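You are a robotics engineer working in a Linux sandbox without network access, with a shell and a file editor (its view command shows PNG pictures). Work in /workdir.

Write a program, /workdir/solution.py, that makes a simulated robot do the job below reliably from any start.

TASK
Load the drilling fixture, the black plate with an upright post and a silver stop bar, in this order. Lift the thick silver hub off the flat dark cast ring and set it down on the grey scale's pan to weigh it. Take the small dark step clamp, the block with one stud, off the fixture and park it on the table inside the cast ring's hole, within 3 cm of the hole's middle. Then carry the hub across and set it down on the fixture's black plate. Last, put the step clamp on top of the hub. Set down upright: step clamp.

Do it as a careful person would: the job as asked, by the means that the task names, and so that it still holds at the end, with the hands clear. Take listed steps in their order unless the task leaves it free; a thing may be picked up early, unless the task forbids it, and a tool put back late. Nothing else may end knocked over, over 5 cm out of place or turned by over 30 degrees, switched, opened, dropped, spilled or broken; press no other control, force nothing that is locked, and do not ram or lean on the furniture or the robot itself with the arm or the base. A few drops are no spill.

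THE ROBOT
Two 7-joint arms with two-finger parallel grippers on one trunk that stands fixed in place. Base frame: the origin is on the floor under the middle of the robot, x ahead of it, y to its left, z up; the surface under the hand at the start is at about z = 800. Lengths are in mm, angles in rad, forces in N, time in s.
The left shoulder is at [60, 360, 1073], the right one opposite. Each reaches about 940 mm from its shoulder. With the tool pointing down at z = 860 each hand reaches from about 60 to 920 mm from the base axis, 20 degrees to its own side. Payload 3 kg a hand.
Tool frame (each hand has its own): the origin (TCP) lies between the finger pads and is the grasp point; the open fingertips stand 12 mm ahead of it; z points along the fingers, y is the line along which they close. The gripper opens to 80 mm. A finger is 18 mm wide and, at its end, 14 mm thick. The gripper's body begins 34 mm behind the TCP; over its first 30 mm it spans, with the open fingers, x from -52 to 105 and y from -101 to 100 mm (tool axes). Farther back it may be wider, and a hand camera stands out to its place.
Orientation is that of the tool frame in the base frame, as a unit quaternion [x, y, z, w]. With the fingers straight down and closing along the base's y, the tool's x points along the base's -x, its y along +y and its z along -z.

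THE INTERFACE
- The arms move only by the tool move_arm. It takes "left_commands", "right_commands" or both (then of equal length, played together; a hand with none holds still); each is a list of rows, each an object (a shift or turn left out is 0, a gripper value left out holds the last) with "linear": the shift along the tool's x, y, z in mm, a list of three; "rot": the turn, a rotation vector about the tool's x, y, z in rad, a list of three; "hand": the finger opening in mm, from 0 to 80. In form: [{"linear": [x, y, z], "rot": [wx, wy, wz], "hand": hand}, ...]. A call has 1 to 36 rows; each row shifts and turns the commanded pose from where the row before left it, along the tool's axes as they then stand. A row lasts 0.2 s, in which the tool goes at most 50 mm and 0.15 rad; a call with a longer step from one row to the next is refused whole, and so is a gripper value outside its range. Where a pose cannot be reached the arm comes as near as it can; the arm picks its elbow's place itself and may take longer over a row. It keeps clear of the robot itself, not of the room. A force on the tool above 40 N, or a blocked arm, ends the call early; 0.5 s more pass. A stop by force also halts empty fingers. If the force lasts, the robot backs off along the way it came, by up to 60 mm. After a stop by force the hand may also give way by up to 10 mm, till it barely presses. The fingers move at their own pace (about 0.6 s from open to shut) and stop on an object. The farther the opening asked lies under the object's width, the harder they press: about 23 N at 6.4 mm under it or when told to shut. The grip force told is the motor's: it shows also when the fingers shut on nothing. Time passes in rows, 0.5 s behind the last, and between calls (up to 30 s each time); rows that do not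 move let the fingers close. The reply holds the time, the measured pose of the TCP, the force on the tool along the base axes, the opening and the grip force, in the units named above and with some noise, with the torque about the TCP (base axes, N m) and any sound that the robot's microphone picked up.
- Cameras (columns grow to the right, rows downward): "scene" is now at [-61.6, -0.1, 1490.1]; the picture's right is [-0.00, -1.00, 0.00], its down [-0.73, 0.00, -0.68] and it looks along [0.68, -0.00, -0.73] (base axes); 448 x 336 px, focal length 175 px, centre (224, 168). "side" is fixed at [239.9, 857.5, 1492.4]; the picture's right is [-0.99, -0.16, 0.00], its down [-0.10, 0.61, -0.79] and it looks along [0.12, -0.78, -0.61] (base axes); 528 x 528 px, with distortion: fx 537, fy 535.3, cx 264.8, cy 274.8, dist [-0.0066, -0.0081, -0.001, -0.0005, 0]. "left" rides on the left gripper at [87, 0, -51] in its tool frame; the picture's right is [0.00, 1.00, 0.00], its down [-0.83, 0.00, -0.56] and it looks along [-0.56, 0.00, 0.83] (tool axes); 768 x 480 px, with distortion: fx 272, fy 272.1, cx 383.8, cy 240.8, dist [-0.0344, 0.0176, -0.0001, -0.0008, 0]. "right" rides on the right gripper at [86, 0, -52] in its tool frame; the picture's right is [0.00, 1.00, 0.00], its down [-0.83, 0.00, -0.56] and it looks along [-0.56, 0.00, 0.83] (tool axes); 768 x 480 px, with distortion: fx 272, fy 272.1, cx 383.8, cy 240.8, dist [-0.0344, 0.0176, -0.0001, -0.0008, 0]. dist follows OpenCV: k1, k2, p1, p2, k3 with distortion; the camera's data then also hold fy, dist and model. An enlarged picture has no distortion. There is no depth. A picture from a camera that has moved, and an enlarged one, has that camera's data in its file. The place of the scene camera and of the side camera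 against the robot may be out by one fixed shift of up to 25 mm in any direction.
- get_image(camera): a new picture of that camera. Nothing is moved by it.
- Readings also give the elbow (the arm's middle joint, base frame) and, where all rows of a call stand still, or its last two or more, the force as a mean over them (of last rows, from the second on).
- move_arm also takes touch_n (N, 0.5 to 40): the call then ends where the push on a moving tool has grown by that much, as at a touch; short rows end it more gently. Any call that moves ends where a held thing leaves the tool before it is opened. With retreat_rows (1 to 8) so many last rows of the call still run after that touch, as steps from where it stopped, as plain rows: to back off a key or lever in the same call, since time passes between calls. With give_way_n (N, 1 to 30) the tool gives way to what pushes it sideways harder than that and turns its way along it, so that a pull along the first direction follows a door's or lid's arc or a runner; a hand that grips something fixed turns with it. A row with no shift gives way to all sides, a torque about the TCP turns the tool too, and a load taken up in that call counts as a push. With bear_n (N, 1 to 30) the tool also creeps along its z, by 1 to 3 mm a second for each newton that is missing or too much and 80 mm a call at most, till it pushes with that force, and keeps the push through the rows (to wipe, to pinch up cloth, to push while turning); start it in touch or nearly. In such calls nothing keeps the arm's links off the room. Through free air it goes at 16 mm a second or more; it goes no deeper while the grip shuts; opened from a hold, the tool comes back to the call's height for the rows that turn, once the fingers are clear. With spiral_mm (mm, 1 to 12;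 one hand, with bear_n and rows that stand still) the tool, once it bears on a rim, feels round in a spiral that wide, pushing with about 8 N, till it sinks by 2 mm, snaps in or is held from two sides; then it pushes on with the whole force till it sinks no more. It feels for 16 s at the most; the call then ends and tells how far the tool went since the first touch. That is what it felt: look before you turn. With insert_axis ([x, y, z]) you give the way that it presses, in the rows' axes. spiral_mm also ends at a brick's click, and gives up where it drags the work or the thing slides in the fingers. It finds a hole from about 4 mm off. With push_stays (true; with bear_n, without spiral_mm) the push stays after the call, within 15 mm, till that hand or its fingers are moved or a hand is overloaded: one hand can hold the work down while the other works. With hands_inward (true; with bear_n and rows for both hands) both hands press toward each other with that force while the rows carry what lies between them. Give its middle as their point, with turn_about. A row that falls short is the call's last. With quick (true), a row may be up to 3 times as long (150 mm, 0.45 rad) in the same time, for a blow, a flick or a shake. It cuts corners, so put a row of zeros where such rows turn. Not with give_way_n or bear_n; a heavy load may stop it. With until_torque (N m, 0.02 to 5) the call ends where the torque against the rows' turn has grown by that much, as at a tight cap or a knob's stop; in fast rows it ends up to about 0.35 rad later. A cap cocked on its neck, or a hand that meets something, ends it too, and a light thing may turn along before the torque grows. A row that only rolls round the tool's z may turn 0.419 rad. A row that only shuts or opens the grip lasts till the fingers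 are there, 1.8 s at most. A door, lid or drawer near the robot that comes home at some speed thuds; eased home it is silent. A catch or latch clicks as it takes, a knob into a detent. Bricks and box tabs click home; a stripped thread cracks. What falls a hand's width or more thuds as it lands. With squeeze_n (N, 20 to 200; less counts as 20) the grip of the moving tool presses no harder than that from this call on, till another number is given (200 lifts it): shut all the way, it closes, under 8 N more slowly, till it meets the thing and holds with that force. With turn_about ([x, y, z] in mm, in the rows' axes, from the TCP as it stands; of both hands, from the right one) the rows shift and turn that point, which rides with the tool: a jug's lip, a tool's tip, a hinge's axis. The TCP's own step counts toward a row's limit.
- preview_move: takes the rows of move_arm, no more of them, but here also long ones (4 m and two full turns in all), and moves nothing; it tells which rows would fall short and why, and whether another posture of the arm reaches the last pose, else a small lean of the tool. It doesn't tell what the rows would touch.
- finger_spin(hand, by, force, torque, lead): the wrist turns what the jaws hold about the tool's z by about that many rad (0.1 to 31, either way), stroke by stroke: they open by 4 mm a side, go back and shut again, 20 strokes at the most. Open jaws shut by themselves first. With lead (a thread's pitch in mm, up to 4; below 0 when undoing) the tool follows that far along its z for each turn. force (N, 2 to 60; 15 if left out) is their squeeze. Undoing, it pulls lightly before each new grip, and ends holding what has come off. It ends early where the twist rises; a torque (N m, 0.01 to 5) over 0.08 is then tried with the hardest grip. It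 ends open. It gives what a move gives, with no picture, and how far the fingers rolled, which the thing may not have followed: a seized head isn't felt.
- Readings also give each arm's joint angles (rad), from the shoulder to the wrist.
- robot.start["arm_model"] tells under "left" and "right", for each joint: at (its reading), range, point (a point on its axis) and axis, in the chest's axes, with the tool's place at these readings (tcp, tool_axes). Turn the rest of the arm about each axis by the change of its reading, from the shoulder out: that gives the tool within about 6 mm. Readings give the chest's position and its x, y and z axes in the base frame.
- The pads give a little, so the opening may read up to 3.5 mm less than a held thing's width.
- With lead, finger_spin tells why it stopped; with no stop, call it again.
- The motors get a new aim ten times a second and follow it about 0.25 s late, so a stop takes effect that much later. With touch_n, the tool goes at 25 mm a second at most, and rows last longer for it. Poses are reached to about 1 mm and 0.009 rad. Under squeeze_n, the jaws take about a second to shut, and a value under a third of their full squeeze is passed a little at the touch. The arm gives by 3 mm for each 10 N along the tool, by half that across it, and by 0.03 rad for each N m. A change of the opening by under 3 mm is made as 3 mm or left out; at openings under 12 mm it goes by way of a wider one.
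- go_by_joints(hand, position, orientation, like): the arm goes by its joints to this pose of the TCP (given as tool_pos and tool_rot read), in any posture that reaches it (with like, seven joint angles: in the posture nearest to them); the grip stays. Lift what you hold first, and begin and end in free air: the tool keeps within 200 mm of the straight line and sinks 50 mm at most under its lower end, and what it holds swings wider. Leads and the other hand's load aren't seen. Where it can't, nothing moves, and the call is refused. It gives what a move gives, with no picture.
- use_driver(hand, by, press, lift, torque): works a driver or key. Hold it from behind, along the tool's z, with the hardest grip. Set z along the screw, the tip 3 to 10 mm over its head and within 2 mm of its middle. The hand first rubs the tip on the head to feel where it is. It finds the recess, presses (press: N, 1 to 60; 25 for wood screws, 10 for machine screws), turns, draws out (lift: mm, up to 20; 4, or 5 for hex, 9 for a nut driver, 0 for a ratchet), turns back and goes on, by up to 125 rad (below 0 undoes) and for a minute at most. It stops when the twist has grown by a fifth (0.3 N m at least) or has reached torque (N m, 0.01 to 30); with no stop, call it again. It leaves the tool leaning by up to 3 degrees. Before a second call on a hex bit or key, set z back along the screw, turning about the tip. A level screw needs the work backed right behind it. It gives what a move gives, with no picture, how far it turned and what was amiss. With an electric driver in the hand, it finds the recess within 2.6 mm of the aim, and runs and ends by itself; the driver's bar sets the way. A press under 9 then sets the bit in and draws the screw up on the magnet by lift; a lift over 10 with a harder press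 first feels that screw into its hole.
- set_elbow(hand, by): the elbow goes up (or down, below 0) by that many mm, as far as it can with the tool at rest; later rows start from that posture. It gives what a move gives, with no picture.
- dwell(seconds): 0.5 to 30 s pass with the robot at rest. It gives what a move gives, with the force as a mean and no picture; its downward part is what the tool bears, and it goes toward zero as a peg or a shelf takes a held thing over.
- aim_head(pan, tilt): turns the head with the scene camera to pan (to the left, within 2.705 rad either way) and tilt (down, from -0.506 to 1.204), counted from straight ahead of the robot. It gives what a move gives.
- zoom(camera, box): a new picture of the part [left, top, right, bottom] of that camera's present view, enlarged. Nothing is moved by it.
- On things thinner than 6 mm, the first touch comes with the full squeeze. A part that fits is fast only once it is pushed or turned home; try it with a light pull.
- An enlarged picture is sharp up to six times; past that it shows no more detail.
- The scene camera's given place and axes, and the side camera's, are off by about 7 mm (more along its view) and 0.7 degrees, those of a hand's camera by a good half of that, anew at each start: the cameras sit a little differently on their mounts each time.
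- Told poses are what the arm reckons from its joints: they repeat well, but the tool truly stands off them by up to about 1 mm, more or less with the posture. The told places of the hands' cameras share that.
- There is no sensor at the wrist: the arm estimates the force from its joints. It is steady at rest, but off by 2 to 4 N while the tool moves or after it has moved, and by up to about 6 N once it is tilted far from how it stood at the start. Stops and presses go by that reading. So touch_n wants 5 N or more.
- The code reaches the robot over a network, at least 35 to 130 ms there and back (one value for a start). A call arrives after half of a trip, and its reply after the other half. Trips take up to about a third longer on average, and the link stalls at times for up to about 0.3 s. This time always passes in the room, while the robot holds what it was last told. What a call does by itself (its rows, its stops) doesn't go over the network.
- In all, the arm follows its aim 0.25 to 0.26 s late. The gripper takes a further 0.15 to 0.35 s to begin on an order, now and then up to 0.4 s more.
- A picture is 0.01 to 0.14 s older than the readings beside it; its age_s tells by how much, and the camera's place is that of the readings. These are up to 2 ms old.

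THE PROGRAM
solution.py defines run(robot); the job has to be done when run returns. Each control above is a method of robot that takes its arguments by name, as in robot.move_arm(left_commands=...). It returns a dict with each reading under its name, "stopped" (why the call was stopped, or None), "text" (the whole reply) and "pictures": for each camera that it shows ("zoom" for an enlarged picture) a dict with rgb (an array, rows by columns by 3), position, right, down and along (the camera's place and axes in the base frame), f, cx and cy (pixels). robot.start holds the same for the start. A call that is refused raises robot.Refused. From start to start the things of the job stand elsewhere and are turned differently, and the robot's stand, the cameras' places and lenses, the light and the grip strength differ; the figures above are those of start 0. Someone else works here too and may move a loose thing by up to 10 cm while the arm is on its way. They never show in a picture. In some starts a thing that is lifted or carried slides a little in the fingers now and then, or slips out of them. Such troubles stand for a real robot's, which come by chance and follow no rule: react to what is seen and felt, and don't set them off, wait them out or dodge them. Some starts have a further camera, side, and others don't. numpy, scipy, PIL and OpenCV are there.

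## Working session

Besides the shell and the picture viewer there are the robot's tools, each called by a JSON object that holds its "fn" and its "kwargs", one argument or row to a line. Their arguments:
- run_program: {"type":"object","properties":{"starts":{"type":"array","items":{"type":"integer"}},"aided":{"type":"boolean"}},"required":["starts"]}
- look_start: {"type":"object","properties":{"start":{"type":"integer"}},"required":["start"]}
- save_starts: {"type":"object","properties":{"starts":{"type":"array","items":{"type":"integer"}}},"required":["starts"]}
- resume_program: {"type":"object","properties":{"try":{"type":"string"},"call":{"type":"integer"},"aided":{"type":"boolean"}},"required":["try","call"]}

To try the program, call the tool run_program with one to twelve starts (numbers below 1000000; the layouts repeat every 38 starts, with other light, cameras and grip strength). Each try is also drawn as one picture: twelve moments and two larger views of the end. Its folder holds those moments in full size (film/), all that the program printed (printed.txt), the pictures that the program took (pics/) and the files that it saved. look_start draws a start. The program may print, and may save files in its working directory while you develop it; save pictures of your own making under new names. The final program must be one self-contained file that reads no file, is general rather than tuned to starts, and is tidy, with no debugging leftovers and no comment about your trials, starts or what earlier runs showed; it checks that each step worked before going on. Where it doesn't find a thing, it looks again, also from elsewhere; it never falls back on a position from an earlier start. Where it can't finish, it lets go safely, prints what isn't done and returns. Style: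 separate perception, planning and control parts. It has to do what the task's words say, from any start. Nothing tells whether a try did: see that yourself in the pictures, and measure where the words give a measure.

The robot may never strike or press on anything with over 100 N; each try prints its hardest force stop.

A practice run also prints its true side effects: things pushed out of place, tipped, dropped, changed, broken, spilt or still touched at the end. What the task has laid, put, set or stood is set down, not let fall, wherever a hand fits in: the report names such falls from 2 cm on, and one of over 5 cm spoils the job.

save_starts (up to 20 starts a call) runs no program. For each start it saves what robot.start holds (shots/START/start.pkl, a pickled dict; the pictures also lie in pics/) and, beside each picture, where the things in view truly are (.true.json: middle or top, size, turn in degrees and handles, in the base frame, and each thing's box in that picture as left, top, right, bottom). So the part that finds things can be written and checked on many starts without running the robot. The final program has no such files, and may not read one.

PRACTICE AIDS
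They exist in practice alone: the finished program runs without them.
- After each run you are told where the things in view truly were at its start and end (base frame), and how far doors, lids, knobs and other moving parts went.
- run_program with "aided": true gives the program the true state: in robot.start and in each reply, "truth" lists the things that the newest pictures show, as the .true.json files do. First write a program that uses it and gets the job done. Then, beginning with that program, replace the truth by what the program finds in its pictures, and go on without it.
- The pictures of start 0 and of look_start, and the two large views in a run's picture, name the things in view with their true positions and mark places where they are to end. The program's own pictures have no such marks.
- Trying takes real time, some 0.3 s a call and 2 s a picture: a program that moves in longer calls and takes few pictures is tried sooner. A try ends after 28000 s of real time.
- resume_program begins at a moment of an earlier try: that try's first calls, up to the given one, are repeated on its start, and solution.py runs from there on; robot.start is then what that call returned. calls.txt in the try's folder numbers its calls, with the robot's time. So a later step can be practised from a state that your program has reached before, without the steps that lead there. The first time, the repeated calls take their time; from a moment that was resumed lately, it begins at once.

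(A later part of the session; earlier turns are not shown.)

```bash
cd /workdir; ls; wc -l src/*; grep -v -E "pic [0-9]+$|get_image|>> (hub|clamp)" runs/012_start30/log.txt | cut -c1-230 | head -150
```

```text
dev
m1.png
m2.png
m_scene.png
m_side.png
pics
runs
shots
solution.py
src
start0
tab.py
  239 src/a_shapes.py
  225 src/b_vision.py
  214 src/c_world.py
  273 src/d_plan.py
  371 src/e_control.py
 1322 total
   0.0       >> fixture (array([553.,  25., 800.]), 90.0, 0)
   0.0       >> scale (array([633., 255., 800.]), 90.0, 0)
   0.0       >> ring (array([ 663., -205.,  800.]), 90.0, 0)
   0.0       >> jaw (array([863.,  25., 800.]), 90.0, 0)
   2.6   move right 6 [380.0, -499.7, 1180.8] F [-0.4, 0.7, 1.6] w 80.1 0.1  
   6.1   move left 10 [381.1, 500.0, 1180.6] F [-0.1, 1.2, -1.0] w 80.1 0.1  
   7.2   aim_head {'pan': 0.0, 'tilt': 0.86}
   7.2   zoom {'camera': 'scene', 'box': [117, 80, 330, 240]}
   7.2     discover fixtureerr[15.6 10.9  0. ] yaw0.4 tilt0.0/0 scaleerr[ -57.5 -217.1    0. ] yaw-89.8 tilt0.0/0 huberr[20.9  5.3  0. ] yaw0.0 tilt0.0/0 ringerr[17.1  6.2  0. ] yaw0.0 tilt0.0/0 8.7s
  20.2   move left 13 [592.6, 37.0, 999.9] F [-0.9, 0.2, 0.2] w 9.9 0.1  
  24.3   move left 12 [572.2, 82.9, 999.5] F [0.9, 0.4, -0.6] w 9.9 0.1  
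  28.9   move left 19 [563.6, 25.2, 1000.0] F [0.1, 1.1, -0.4] w 9.9 0.2  
  32.2   move left 13 [380.2, 501.8, 1179.7] F [0.3, -0.7, -0.2] w 9.9 0.2  
  36.7   move right 15 [583.2, 25.8, 1000.3] F [-1.4, -0.2, 1.9] w 9.1 0.0  
  39.9   move right 12 [681.5, -238.7, 999.8] F [-0.4, 0.8, 0.9] w 9.1 0.1  
  44.7   move right 19 [620.1, -71.0, 999.0] F [-0.5, 0.4, 2.7] w 9.1 0.0  
  44.7     calibrate fixture err[-0.6  0.3  0.2] yaw0.1 tilt0.0/0 scale err[ -82.4 -231.6    0.2] yaw-89.9 tilt0.0/0 hub err[-0.8  0.1  0.2] yaw0.0 tilt0.0/0 ring err[-1.3  0.7  0.2] yaw0.0 tilt0.0/0 8.9s
  44.7     locate left clamp err[-0.7  0.5  0.2] yaw-0.0 tilt0.0/0 m0.94 s1.00 5.1s
  62.1   move right 13 [380.3, -501.5, 1178.1] F [-0.6, 1.3, 1.6] w 9.1 0.0  
  62.1   zoom {'camera': 'scene', 'box': [147, 80, 323, 212]}
  62.1     is_gone scene fixture False m0.89 s0.99 0.1s
  62.1     is_gone scene scale False m0.32 s0.35 0.1s
  62.1     is_gone scene hub False m0.80 s1.00 0.1s
  62.1     is_gone scene ring False m0.93 s0.51 0.1s
  62.1     is_gone scene clamp False m0.84 s1.00 0.1s
  62.1     map_table [(array([ 97.4, 233.7]), 92, 120), (array([341.4,  -0.3]), 22, 44)] 0.7s
  62.1 CHOOSE weigh the hub on the scale right yaw -0.06 lean 0.00 room 20.0 [736.4  -1.8 800.2]
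  66.6   move right 11 [661.0, -205.3, 973.0] F [0.0, -0.1, 2.9] w 9.1 0.1  
  66.6     locate right hub err[-0.8  0.3  0.2] yaw0.0 tilt0.0/0 m0.87 s1.00 0.3s
  70.2   move right 7 [663.1, -204.7, 915.4] F [-0.1, 0.8, 3.9] w 9.1 0.1 10 
  70.2     locate right hub err[-0.7  0.3  0.2] yaw0.0 tilt0.0/0 m0.88 s0.87 0.3s
  73.3   move right 6 [662.2, -205.2, 872.0] F [-0.8, -0.6, 3.0] w 9.1 0.2 10 
  79.0   move right 1 [662.4, -204.7, 872.1] F [-0.7, -1.2, 2.7] w 33.0 0.1  
  83.1   move right 1 [662.3, -204.8, 875.3] F [0.3, -0.9, -22.7] w 33.0 0.0  
  83.1     locate_held hub err[-1.5  0.1  0.5] yaw0.0 tilt0.3/0 m0.86 s0.74 change[-0.7  0.   0.1] 0.3s
  89.6   move right 10 [738.0, -125.8, 883.6] F [0.5, -0.9, -24.0] w 33.0 0.1  
  89.6     locate_held hub err[-1.1  0.1  0. ] yaw0.0 tilt0.6/0 m0.91 s0.74 change[-0.3  0.   0.3] 0.3s
  98.9   move right 10 [738.0, -2.6, 883.5] F [-0.4, 0.3, -22.5] w 33.0 0.0  
  98.9     locate_held hub err[-1.5  0.1  0.1] yaw0.0 tilt1.1/1 m0.92 s0.75 change[-0.4  0.7  0.2] 0.3s
 103.1   move right 2 [738.2, -1.9, 866.1] F [0.1, 0.6, -22.9] w 33.0 0.1 8 
 105.7   move right 9 [738.5, -1.6, 856.3] F [-3.6, -0.6, -5.4] w 33.0 0.1 8 stopped in row 9 (right hand): the force on the tool changed by as much as was asked; the commanded pose now lies on the row's line, as far along as the 
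 107.3   move right 1 [738.1, -2.4, 857.0] F [-0.6, 0.2, 1.6] w 10.4 0.1  
 109.1   move right 6 [737.9, -2.0, 974.3] F [0.8, -2.2, 0.7] w 10.4 0.0  
 109.1     locate right hub err[-0.8  0.3  0.2] yaw0.0 tilt0.0/0 m0.87 s1.00 0.2s
 114.2   move right 16 [380.8, -499.6, 1180.7] F [-0.4, -0.6, 2.1] w 10.4 0.1  
 114.2 CHOOSE weigh the hub on the scale left yaw -1.31 lean 0.00 room 20.0 None
 118.1   move left 16 [737.7, -1.6, 974.7] F [0.4, 0.1, 0.3] w 9.9 0.0  
 118.1     locate left hub err[-0.9  0.7  0.2] yaw0.0 tilt0.0/0 m0.91 s1.00 0.2s
 122.3   move left 9 [738.5, -1.3, 900.1] F [0.8, 0.4, 1.2] w 9.9 0.1 10 
 122.3     locate left hub err[-0.6  0.8  0.2] yaw0.0 tilt0.0/0 m0.90 s0.88 0.2s
 125.3   move left 6 [738.4, -1.7, 855.6] F [0.9, 1.5, 1.6] w 9.9 0.0 10 
 130.9   move left 1 [738.7, -1.4, 855.1] F [0.6, 0.0, 0.8] w 35.1 0.0  
 134.6   move left 1 [738.4, -0.9, 857.5] F [0.0, 0.9, -23.8] w 35.1 0.0  
 134.6     locate_held hub err[-0.9  0.6  0.3] yaw0.0 tilt0.2/0 m0.94 s0.78 change[ 0.2  0.6 -0.3] 0.4s
 134.6     is_gone left scale False m0.14 s0.06 0.1s
 138.3   move left 8 [677.8, -2.0, 911.7] F [-0.5, 0.2, -24.6] w 35.1 0.1  
 138.3     locate_held hub err[-0.6  0.9  0.5] yaw0.0 tilt0.1/0 m0.92 s0.75 change[-1.4  0.4  0.9] 0.4s
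 138.3     is_gone left scale False m0.00 s0.00 0.0s
 142.0   move left 8 [594.0, -3.5, 948.9] F [-0.5, 0.9, -25.1] w 35.1 0.1  
 142.0     locate_held hub err[-0.9  0.2  0.3] yaw0.0 tilt0.1/0 m0.91 s0.76 change[ 1.5 -0.1 -0.4] 0.4s
 142.0     is_gone left scale False m0.00 s0.00 0.0s
 145.3   move left 10 [551.3, 40.6, 1007.3] F [-1.8, -1.3, -25.1] w 35.1 0.1  
 145.3     locate_held hub err[-0.6  0.7  0.3] yaw0.0 tilt0.3/0 m0.91 s0.77 change[-0.7 -0.7 -0.4] 0.4s
 145.3     is_gone left scale False m0.22 s0.08 0.1s
 148.0   move left 13 [552.4, 39.4, 992.3] F [0.9, -0.2, -4.2] w 35.1 0.0 8 stopped in row 4 (left hand): the force on the tool changed by as much as was asked; the commanded pose now lies on the row's line, as far along as the to
 149.4   move left 36 [551.9, 40.0, 991.7] F [3.1, -2.7, -1.3] w 35.1 0.1 8 stopped in row 4 (left hand): the force on the tool changed by as much as was asked; the commanded pose now lies on the row's line, as far along as the to
 150.8   move left 1 [551.7, 40.5, 996.6] F [-0.7, 0.5, -26.4] w 35.1 0.0  
 150.8     locate_held hub err[-2.1  2.5  0.8] yaw0.0 tilt3.5/3 m0.90 s0.81 change[-2.4  3.3  0.2] 0.3s
 150.8     is_gone left scale False m0.22 s0.06 0.0s
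 152.2   move left 1 [553.2, 38.1, 1004.8] F [1.4, 0.6, -26.0] w 35.1 0.1  
 152.2     locate_held hub err[-1.4  2.4  0.6] yaw0.0 tilt3.5/3 m0.89 s0.80 change[ 0.2  0.4 -0.4] 0.3s
 152.2     is_gone left scale False m0.22 s0.07 0.0s
 154.8   move left 13 [554.4, 36.4, 991.0] F [0.8, -1.5, -6.3] w 35.1 0.1 8 stopped in row 4 (left hand): the force on the tool changed by as much as was asked; the commanded pose now lies on the row's line, as far along as the to
 156.3   move left 36 [554.3, 36.9, 991.0] F [3.4, -3.2, -7.1] w 35.1 0.0 8 stopped in row 4 (left hand): the force on the tool changed by as much as was asked; the commanded pose now lies on the row's line, as far along as the to
 157.4   move left 1 [553.1, 38.7, 994.8] F [0.1, 0.8, -26.0] w 35.1 0.2  
 157.4     locate_held hub err[-2.1  2.1  0.4] yaw0.0 tilt3.9/4 m0.89 s0.81 change[-1. -0.  0.] 0.3s
 157.4     is_gone left scale False m0.18 s0.07 0.0s
 159.6   move left 12 [554.4, 37.2, 990.7] F [2.5, -1.7, -5.7] w 35.1 0.1 8 stopped in row 3 (left hand): the force on the tool changed by as much as was asked; the commanded pose now lies on the row's line, as far along as the to
 161.1   move left 36 [554.2, 37.2, 990.4] F [0.6, -0.9, -4.1] w 35.1 0.0 8 stopped in row 4 (left hand): the force on the tool changed by as much as was asked; the commanded pose now lies on the row's line, as far along as the to
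 161.1 PRINT weigh the hub on the scale: something is in the hub's place
 162.5   move left 3 [554.8, 37.3, 989.9] F [2.4, -3.0, -2.4] w 35.1 0.1 8 stopped in row 3 (left hand): the force on the tool changed by as much as was asked; the commanded pose now lies on the row's line, as far along as the too
 163.8   move left 1 [554.8, 35.4, 993.7] F [1.1, -4.8, 2.9] w 9.9 0.4  
 165.0   move left 3 [555.3, 38.4, 1031.7] F [0.7, 0.4, -0.7] w 9.9 0.1  
 165.0     locate left hub None  3.9s
 172.2   move left 13 [380.4, 499.9, 1181.0] F [0.1, 1.2, -0.7] w 9.9 0.1  
 172.2   zoom {'camera': 'scene', 'box': [160, 102, 266, 182]}
 172.2     locate scene hub None  3.4s
 179.0   move left 13 [579.2, 41.4, 1056.6] F [-1.9, 0.7, -1.1] w 9.9 0.0  
 179.0     locate left hub None  3.0s
 185.2   move left 12 [549.8, 53.1, 1059.2] F [-0.2, -0.2, -1.6] w 9.9 0.1  
 185.2     locate left hub None  3.7s
 193.4   move left 19 [555.3, 48.3, 1061.6] F [0.8, 0.3, -1.6] w 9.9 0.1  
 193.4     locate left hub None  3.4s
 200.0   move left 12 [380.8, 500.6, 1180.6] F [1.2, 0.2, 0.6] w 9.9 0.1  
 200.0   zoom {'camera': 'scene', 'box': [194, 88, 339, 196]}
 200.0     locate scene hub None  8.7s
 200.0   zoom {'camera': 'scene', 'box': [89, 90, 229, 195]}
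 200.0     locate scene hub None  8.0s
 200.0 PRINT giving up: could not find the hub
 200.0 PRINT not done: weigh the hub on the scale
 200.0 PRINT not done: park the clamp in the ring's hole
 200.0 PRINT not done: set the hub on the fixture's plate
 200.0 PRINT not done: put the clamp on the hub
```

```bash
cd /workdir; cat src/a_shapes.py src/b_vision.py
```

```text
"""Load the drilling fixture: weigh the hub, park the clamp, seat the hub, put the clamp on it.

The hub is too heavy for an off-centre pinch, so it is held by spreading the fingers in its
bore; the clamp is held by its stud. Lengths are in mm, angles in rad, poses in the base frame.
"""
from contextlib import suppress
from dataclasses import dataclass, field, replace
from functools import lru_cache
from itertools import chain, cycle, islice

import cv2
import numpy as np
from scipy import ndimage, sparse
from scipy.optimize import least_squares
from scipy.sparse.csgraph import dijkstra
from scipy.spatial.transform import Rotation

# =============================================================================================
# Shapes
# =============================================================================================

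UP = np.array([0.0, 0.0, 1.0])


def turn(rotvec):
    return Rotation.from_rotvec(rotvec).as_matrix()


def rotvec_of(rot):
    return Rotation.from_matrix(rot).as_rotvec()


def unit(v):
    return v / np.maximum(np.linalg.norm(v, axis=-1, keepdims=True), 1e-9)


def gap(a, b):
    """Horizontal distance between two points."""
    return float(np.hypot(a[0] - b[0], a[1] - b[1]))


def level_grid(low, high, z, cell):
    """Points on a level plane; the rows run along x."""
    x, y = np.meshgrid(*(np.arange(low[k], high[k], cell) for k in (0, 1)), indexing="ij")
    return np.stack([x, y, np.full(x.shape, z)], axis=-1)


@dataclass(frozen=True)
class Pose:
    pos: np.ndarray
    rot: np.ndarray = field(default_factory=lambda: np.eye(3))

    def to_world(self, points):
        return points @ self.rot.T + self.pos

    def to_local(self, points):
        return (points - self.pos) @ self.rot

    def __matmul__(self, other):
        return Pose(self.to_world(other.pos), self.rot @ other.rot)

    def inverse(self):
        return Pose(-self.pos @ self.rot, self.rot.T)

    def moved(self, shift, rotvec=(0.0, 0.0, 0.0)):
        return Pose(self.pos + shift, turn(rotvec) @ self.rot)

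    def at_height(self, z):
        return Pose(np.array([self.pos[0], self.pos[1], z]), self.rot)

    @property
    def tilt(self):
        return float(np.arccos(np.clip(self.rot[2, 2], -1.0, 1.0)))

    def levelled(self):
        """The same pose, stood upright by the shortest turn."""
        return self.moved(0.0, unit(np.cross(self.rot[:, 2], UP)) * self.tilt)

    def unspun(self):
        """The same place and axis, without any spin about that axis."""
        return Pose(self.pos, self.rot @ self.levelled().rot.T)

    def distance_to(self, other):
        """About the farthest that a point near the origin goes from one pose to the other."""
        return float(np.linalg.norm(other.pos - self.pos)
                     + 30 * np.linalg.norm(rotvec_of(self.rot.T @ other.rot)))


@dataclass(frozen=True)
class Solid:
    """An upright prism: a box with rounded corners or a cylinder, perhaps bored and bevelled."""
    x: float
    y: float
    half_x: float
    half_y: float
    z0: float
    z1: float
    corner: float = 0.0
    bore: float = 0.0
    bevel: float = 0.0

    @property
    def is_round(self):
        return self.corner >= max(self.half_x, self.half_y)

    def side_distance(self, points):
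        dx = np.abs(points[..., 0] - self.x) - self.half_x + self.corner
        dy = np.abs(points[..., 1] - self.y) - self.half_y + self.corner
        core = np.hypot(np.maximum(dx, 0), np.maximum(dy, 0)) + np.minimum(np.maximum(dx, dy), 0)
        outside = core - self.corner
        return np.maximum(outside, self.bore - core) if self.bore else outside

    def distance(self, points):
        side = self.side_distance(points)
        over = np.maximum(points[..., 2] - self.z1, self.z0 - points[..., 2])
        return (np.hypot(np.maximum(side, 0), np.maximum(over, 0))
                + np.minimum(np.maximum(side, over), 0))

    def cuts(self, starts, ways):
        """Which of the segments start .. start + way pass through the solid."""
        starts = starts - [self.x, self.y, (self.z0 + self.z1) / 2]
        half = np.array([self.half_x, self.half_y, (self.z1 - self.z0) / 2])
        ways = np.where(np.abs(ways) < 1e-9, 1e-9, ways)
        a, b = (-half - starts) / ways, (half - starts) / ways
        enter = np.maximum(np.minimum(a, b).max(axis=1), 0.0)
        leave = np.minimum(np.maximum(a, b).min(axis=1), 1.0)
        if not self.is_round:
            return enter < leave
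        speed = (ways[:, :2] ** 2).sum(axis=1)
        nearest = -(starts[:, :2] * ways[:, :2]).sum(axis=1) / speed
        miss = ((starts[:, :2] + nearest[:, None] * ways[:, :2]) ** 2).sum(axis=1)
        outer, inner = (np.sqrt(np.maximum(r * r - miss, 0) / speed)
                        for r in (self.corner, self.bore))
        enter, leave = np.maximum(enter, nearest - outer), np.minimum(leave, nearest + outer)
        return (enter < leave) & ((enter < nearest - inner) | (leave > nearest + inner))


def box(x0, x1, y0, y1, z0, z1, corner=0.0):
    return Solid((x0 + x1) / 2, (y0 + y1) / 2, abs(x1 - x0) / 2, abs(y1 - y0) / 2, z0, z1, corner)


def cylinder(x, y, radius, z0, z1, bore=0.0, bevel=0.0):
    return Solid(x, y, radius, radius, z0, z1, radius, bore, bevel)


@lru_cache(maxsize=None)
def outline(solid, spacing):
    """Points round the solid's section, and their outward normals."""
    corners = np.array([[1, 1], [-1, 1], [-1, -1], [1, -1]]) * [
        solid.half_x - solid.corner, solid.half_y - solid.corner]
    points, normals = [], []
    for k, corner in enumerate(corners):
        count = int(np.ceil(solid.corner * np.pi / 2 / spacing))
        for angle in (k + (np.arange(count) + 0.5) / max(count, 1)) * np.pi / 2:
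            normals.append([np.cos(angle), np.sin(angle)])
            points.append(corner + solid.corner * np.array(normals[-1]))
        normal = np.array([np.cos((k + 1) * np.pi / 2), np.sin((k + 1) * np.pi / 2)])
        side = corners[(k + 1) % 4] - corner
        count = int(np.ceil(np.linalg.norm(side) / spacing))
        for share in (np.arange(count) + 0.5) / max(count, 1):
            normals.append(normal)
            points.append(corner + share * side + solid.corner * normal)
    return (np.pad(np.array(points) + [solid.x, solid.y], ((0, 0), (0, 1))),
            np.pad(np.array(normals), ((0, 0), (0, 1))))


@lru_cache(maxsize=None)
def skin(solids, spacing=6.0):
    """Points on the sides and undersides of the solids."""
    parts = []
    for s in solids:
        rim = outline(s, spacing)[0]
        parts += [rim + z * UP for z in np.linspace(s.z0, s.z1, int((s.z1 - s.z0) / 12) + 2)]
        x, y = np.meshgrid(*(np.linspace(mid - half, mid + half, int(half / spacing) + 2)
                             for mid, half in ((s.x, s.half_x), (s.y, s.half_y))))
        face = np.stack([x.ravel(), y.ravel(), np.zeros(x.size)], axis=1)
        face = face[s.side_distance(face) < 1e-6]
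        parts += [face + s.z0 * UP, face + s.z1 * UP]
    return np.vstack(parts)


# The things of the job, each with its origin in the middle of its foot.
PLATE = box(-80, 80, -110, 110, 0, 25)
STOP_BAR = box(-80, -62, -110, 30, 25, 49)
POST = cylinder(-40, 50, 8, 25, 140)
PAN = box(-110, 110, -85, 85, 13, 18, corner=18)
DISPLAY = box(75, 99, -30, 30, 18, 18)
TARE_BUTTON = cylinder(86, 55, 9, 18, 20)
RING = cylinder(0, 0, 110, 0, 16, bore=69.5)
HUB = cylinder(0, 0, 78, 0, 60, bore=32, bevel=3)
BLOCK = box(-20, 20, -40, 40, 0, 20)
STUD = cylinder(0, 20, 9, 20, 50)
SHAPES = {"fixture": (PLATE, STOP_BAR, POST), "scale": (PAN, DISPLAY, TARE_BUTTON),
          "ring": (RING,), "hub": (HUB,), "clamp": (BLOCK, STUD)}
PAN_MIDDLE = np.array([-18.0, 0.0, PAN.z1])
NOMINAL_TABLE_Z = 800.0

# The hand, in the tool frame.
HAND_CAMERA = Pose(np.array([87.0, 0.0, -51.0]), turn([0, -0.593, 0]) @ turn([0, 0, np.pi / 2]))
HAND_BODY = (box(-22, 22, -104, 104, -60, -34), box(-31, 31, -104, 104, -112, -60),
             box(-53, -22, -17, 17, -83, -44), box(73, 111, -13, 13, -85, -48),
             box(28, 80, -6, 6, -98, -68), cylinder(0, 0, 48, -200, -105))


def fingers(opening):
    half = round(opening / 2)
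    return tuple(part for s in (1, -1) for part in (
        box(-10, 10, s * half, s * (half + 14), -6, 12),
        box(-11, 11, s * (half + 6), s * (half + 21), -14, -6),
        box(-11, 11, s * (half + 6), s * (half + 27), -34, -14)))


@dataclass(frozen=True)
class Body:
    solids: tuple
    pose: Pose

    def distance(self, points):
        local = self.pose.to_local(points)
        return np.min([s.distance(local) for s in self.solids], axis=0)

    def hides(self, points, eye):
        """Which of the points it hides from the eye; the camera's own housing is left out."""
        starts = self.pose.to_local(points)
        ways = self.pose.to_local(eye) - starts
        ways = ways - 35.0 * unit(ways)
        return np.any([s.cuts(starts, ways) for s in self.solids], axis=0)

    def points(self):
        return self.pose.to_world(skin(self.solids))


def rod(start, end, radius):
    way = end - start
    rot = turn(unit(np.cross(UP, way)) * np.arccos(unit(way)[2]))
    return Body((cylinder(0, 0, radius, -radius / 2, np.linalg.norm(way) + radius / 2),),
                Pose(start, rot))


# =============================================================================================
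# Perception: finding a known shape in a picture by its edges
# =============================================================================================

WEAK_EDGE, CLEAR_EDGE = 0.025, 0.11   # relative steps in brightness across an edge
FINEST_DETAIL = 0.7                   # mm; however near, a shape is not read more finely
EDGE_WEAR = 0.45                      # mm by which rounding draws a sharp edge in
CHANCE_MATCH = 0.3                    # share of a wrongly placed outline that still meets edges


class View:
    """A picture with its camera and the robot's parts that stood in the way."""

    def __init__(self, camera, picture, blockers, mount_errors):
        self.camera, self.blockers, self.mount_errors = camera, blockers, mount_errors
        axes = np.stack([picture["right"], picture["down"], picture["along"]], axis=1)
        self.told = Pose(np.array(picture["position"], float), turn(rotvec_of(axes)))
        self.focal = np.array([picture["f"], picture.get("fy", picture["f"])], float)
        self.centre = np.array([picture["cx"], picture["cy"]], float) - 0.5
        self.lens = np.array(picture.get("dist", np.zeros(5)), float)
        self.image = cv2.GaussianBlur(picture["rgb"].astype(np.float32) + 16, (0, 0), 0.8)
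        self.size = np.array(self.image.shape[1::-1])

    def pose_with(self, error):
        return self.told @ Pose(error[:3], turn(error[3:]))

    @property
    def pose(self):
        return self.pose_with(self.mount_errors[self.camera])

    def project(self, points, pose=None):
        local = (pose or self.pose).to_local(points)
        x, y = (np.clip(local[..., k] / np.maximum(local[..., 2], 1.0), -2.5, 2.5) for k in (0, 1))
        k1, k2, p1, p2, k3 = self.lens
        r2 = x * x + y * y
        gain = 1 + r2 * (k1 + r2 * (k2 + r2 * k3))
        bent = np.stack([x * gain + 2 * p1 * x * y + p2 * (r2 + 2 * x * x),
                         y * gain + p1 * (r2 + 2 * y * y) + 2 * p2 * x * y], axis=-1)
        return bent * self.focal + self.centre

    def contains(self, pixels):
        return ((pixels > 3) & (pixels < self.size - 4)).all(axis=-1)

    def sample(self, pixels, image=None):
        pixels = pixels.astype(np.float32)
        return cv2.remap(self.image if image is None else image, pixels[..., 0], pixels[..., 1],
                         cv2.INTER_LINEAR, borderMode=cv2.BORDER_REPLICATE)

    def mm_per_pixel(self, points):
        return np.linalg.norm(points - self.pose.pos, axis=-1) / self.focal[0]

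    def from_above(self, low, high, z, cell):
        """The picture's log brightness laid out on a level grid, and where it covers that."""
        plane = level_grid(low, high, z, cell)
        pixels = self.project(plane)
        blur = 0.4 * cell / self.mm_per_pixel(plane.mean(axis=(0, 1)))
        image = cv2.GaussianBlur(self.image, (0, 0), blur)
        return np.log(self.sample(pixels, image)), self.contains(pixels)


def edge_strength(step):
    return np.clip((step - WEAK_EDGE) / (CLEAR_EDGE - WEAK_EDGE), 0, 1)


def colour_step(across, along):
    """Size of a colour step across an edge, less what also changes along it."""
    return np.sqrt((across ** 2).mean(axis=-1)) - 0.7 * np.sqrt((along ** 2).mean(axis=-1))


def edges_of(solids, eye, spacing):
    """Points on the edges that face the eye, and the edges' directions, in the shape's frame."""
    points, ways, lifts = [], [], []
    for s in solids:
        rim, normals = outline(s, spacing)
        walls = [(rim, normals)]
        if s.bore:
            inner, outward = outline(cylinder(s.x, s.y, s.bore, 0, 0), spacing)
            walls.append((inner, -outward))
        levels = ([(0.0, s.z1 - s.bevel, 1.0), (s.bevel, s.z1, 1.0)] if s.bevel
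                  else [(EDGE_WEAR, s.z1 - EDGE_WEAR / 2, 1.0)])
        if s.z1 - s.z0 > 5:
            levels.append((0.0, s.z0 + s.bevel, 0.3) if s.bevel
                          else (EDGE_WEAR, s.z0 + EDGE_WEAR, 0.3))
        for wall, normal in walls:
            for inset, z, rise in levels:
                points.append(wall - inset * normal + z * UP)
                ways.append(np.cross(UP, normal))
                lifts.append(normal + rise * UP)
        heights = np.arange(s.z0 + s.bevel + spacing / 2, s.z1 - s.bevel, spacing)[:, None] * UP
        for foot in upright_edges(s, eye):
            points.append(foot + heights)
            ways.append(np.tile(UP, (len(heights), 1)))
            lifts.append(np.tile(1.5 * unit(foot - [s.x, s.y, 0]), (len(heights), 1)))
    points, ways, lifts = np.vstack(points), np.vstack(ways), np.vstack(lifts)
    shown = ~Body(solids, Pose(np.zeros(3))).hides(points + lifts, eye)
    shown &= np.linalg.norm(np.cross(unit(eye - points), ways), axis=1) > 0.3
    return points[shown], ways[shown], lifts[shown]


def upright_edges(solid, eye):
    """Feet of a box's upright edges, or of a cylinder's two contour lines."""
    middle = np.array([solid.x, solid.y, 0.0])
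    if solid.corner == 0:
        return [middle + [i * (solid.half_x - EDGE_WEAR), j * (solid.half_y - EDGE_WEAR), 0]
                for i in (-1, 1) for j in (-1, 1)]
    if not solid.is_round or gap(eye, middle) <= solid.corner:
        return []
    bearing = np.arctan2(eye[1] - solid.y, eye[0] - solid.x)
    spread = np.arccos(solid.corner / gap(eye, middle))
    return [middle + solid.corner * np.array([np.cos(a), np.sin(a), 0])
            for a in (bearing - spread, bearing + spread)]


@dataclass
class Fit:
    """A shape's pose in a view, with the picture's edges that it was matched to."""
    pose: Pose
    points: np.ndarray      # on the shape, in its frame
    normals: np.ndarray     # across the edge, in the picture
    offsets: np.ndarray     # of the matched edge along that normal
    weights: np.ndarray
    shown: float            # share of the outline that is in view
    match: float            # share of that which lies on edges

    @property
    def evidence(self):
        return len(self.points) * (self.match - CHANCE_MATCH)


def match_edges(view, solids, pose, others, slack):
    """Pair each visible edge point with the likeliest picture edge within some pixels."""
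    eye = view.pose.pos
    spacing = 2.0 if solids[0].half_x < 40 else 5.0
    points, ways, lifts = edges_of(solids, pose.to_local(eye), spacing)
    total = max(len(points), 1)
    pixels = view.project(pose.to_world(points))
    shown = view.contains(pixels)
    for body in list(others) + view.blockers:
        shown &= ~body.hides(pose.to_world(points + lifts), eye)
    if shown.sum() < 12:
        return Fit(pose, points[:0], pixels[:0], np.zeros(0), np.zeros(0), 0.0, 0.0)
    points, ways, pixels = points[shown], ways[shown], pixels[shown]
    along = unit(view.project(pose.to_world(points + ways)) - pixels)
    normals = along[:, ::-1] * [1, -1]
    pitch = np.maximum(FINEST_DETAIL / view.mm_per_pixel(pose.to_world(points)), 1.0)
    span = int(2.5 * slack) + 3
    steps = np.arange(-span, span + 1.0)
    line = pixels[:, None] + steps[:, None] * (pitch[:, None] * normals)[:, None]
    before, on, after = (view.sample(line + k * along[:, None]) for k in (-1.5, 0.0, 1.5))
    profile = (before + on + after) / 3
    step = colour_step(profile[:, 2:] - profile[:, :-2], (after - before)[:, 1:-1] / 1.5)
    left, middle, right = step[:, :-2], step[:, 1:-1], step[:, 2:]
    places = steps[2:-2] + np.clip((right - left) / (4 * middle - 2 * (left + right) + 1e-9), -1, 1)
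    strength = edge_strength(middle / profile[:, 2:-2].mean(axis=-1))
    merit = ((middle >= left) & (middle > right)) * strength * np.exp(-0.5 * (places / slack) ** 2)
    chosen = np.arange(len(points)), merit.argmax(axis=1)
    return Fit(pose, points, normals / pitch[:, None],
               (pixels * normals).sum(axis=1) / pitch + places[chosen],
               merit[chosen], len(points) / total, float(merit[chosen].mean()))


def fit_pose(view, solids, pose, others, free=False, slack_mm=3.0):
    """Draw a nearly right pose onto the picture's edges; unless free, it only slides and spins."""
    final = 1.2
    first = max(slack_mm / max(view.mm_per_pixel(pose.pos), FINEST_DETAIL), 2.0)
    axes = [0, 1, 2, 3, 4, 5] if free else [0, 1, 5]
    for slack in np.geomspace(first, final, 10 if free else 6):
        fit = match_edges(view, solids, pose, others, slack)
        if not fit.shown:
            return fit
        world = pose.to_world(fit.points)
        now = (view.project(world) * fit.normals).sum(axis=1)
        nudges = [np.eye(3)[k] if k < 3 else np.cross(np.eye(3)[k - 3], world - pose.pos) / 50
                  for k in axes]
        slopes = np.stack([(view.project(world + n) * fit.normals).sum(axis=1) - now
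                           for n in nudges], axis=1)
        weighted = slopes.T * fit.weights
        change = np.zeros(6)
        change[axes] = np.linalg.solve(weighted @ slopes + 0.05 * np.eye(len(axes)),
                                       weighted @ (fit.offsets - now))
        pose = pose.moved(change[:3], change[3:] / 50)
    return match_edges(view, solids, pose, others, final)


def search_poses(view, solids, around, radius, spins, count=4):
    """The best few poses among all slides of a pose within a radius and the given spins."""
    bins = 12
    eye = view.pose.pos
    size = float(np.linalg.norm(skin(solids)[:, :2], axis=1).max())
    cell = max(1.0, size / 65, radius / 400)
    stride = 2 * cell
    z = around.pos[2] + solids[0].z1
    margin = radius + size + 60
    low = around.pos[:2] - margin
    image, covered = view.from_above(low, low + 2 * margin, z, cell)
    dx, dy = (cv2.Sobel(image, cv2.CV_32F, i, 1 - i) / 4 for i in (0, 1))
    maps = []
    for angle in np.arange(bins) * np.pi / bins:
        c, s = float(np.cos(angle)), float(np.sin(angle))
        strength = edge_strength(0.5 * colour_step(c * dy - s * dx, 2 * (c * dx + s * dy)))
        strength = cv2.blur(cv2.dilate(strength, np.ones((3, 3))), (3, 3))
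        maps.append(np.where(covered, strength, 0.1))
    maps = np.array(maps, np.float32)
    slides = np.arange(-radius, radius + 1e-6, stride)
    top = np.zeros((len(slides), len(slides)), np.float32)
    top_spin = np.zeros(top.shape)
    for spin in spins:
        pose = around.moved(0.0, spin * UP)
        points, ways, _ = edges_of(solids, pose.to_local(eye), size / 9)
        ends = np.stack([pose.to_world(points), pose.to_world(points + ways)])
        scale = (eye[2] - z) / np.maximum(eye[2] - ends[..., 2:], 10.0)
        flat = eye[:2] + (ends[..., :2] - eye[:2]) * scale
        way = flat[1] - flat[0]
        layers = np.rint(np.arctan2(way[:, 1], way[:, 0]) * bins / np.pi).astype(int) % bins
        cells = (flat[0, :, :, None] + scale[0, :, :, None] * slides - low[:, None]) / cell
        cells = np.clip(np.rint(cells).astype(int), 0, min(covered.shape) - 1)
        score = sum(maps[k].take(rows, 0).take(cols, 1) for k, (rows, cols) in zip(layers, cells))
        score = score / len(layers)
        top_spin[score > top] = spin
        top = np.maximum(top, score)
    peaks = np.argwhere(top == ndimage.maximum_filter(top, 5))
    peaks = peaks[np.argsort(-top[tuple(peaks.T)])[:count]]
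    return [around.moved([slides[i], slides[j], 0.0], top_spin[i, j] * UP) for i, j in peaks]
```

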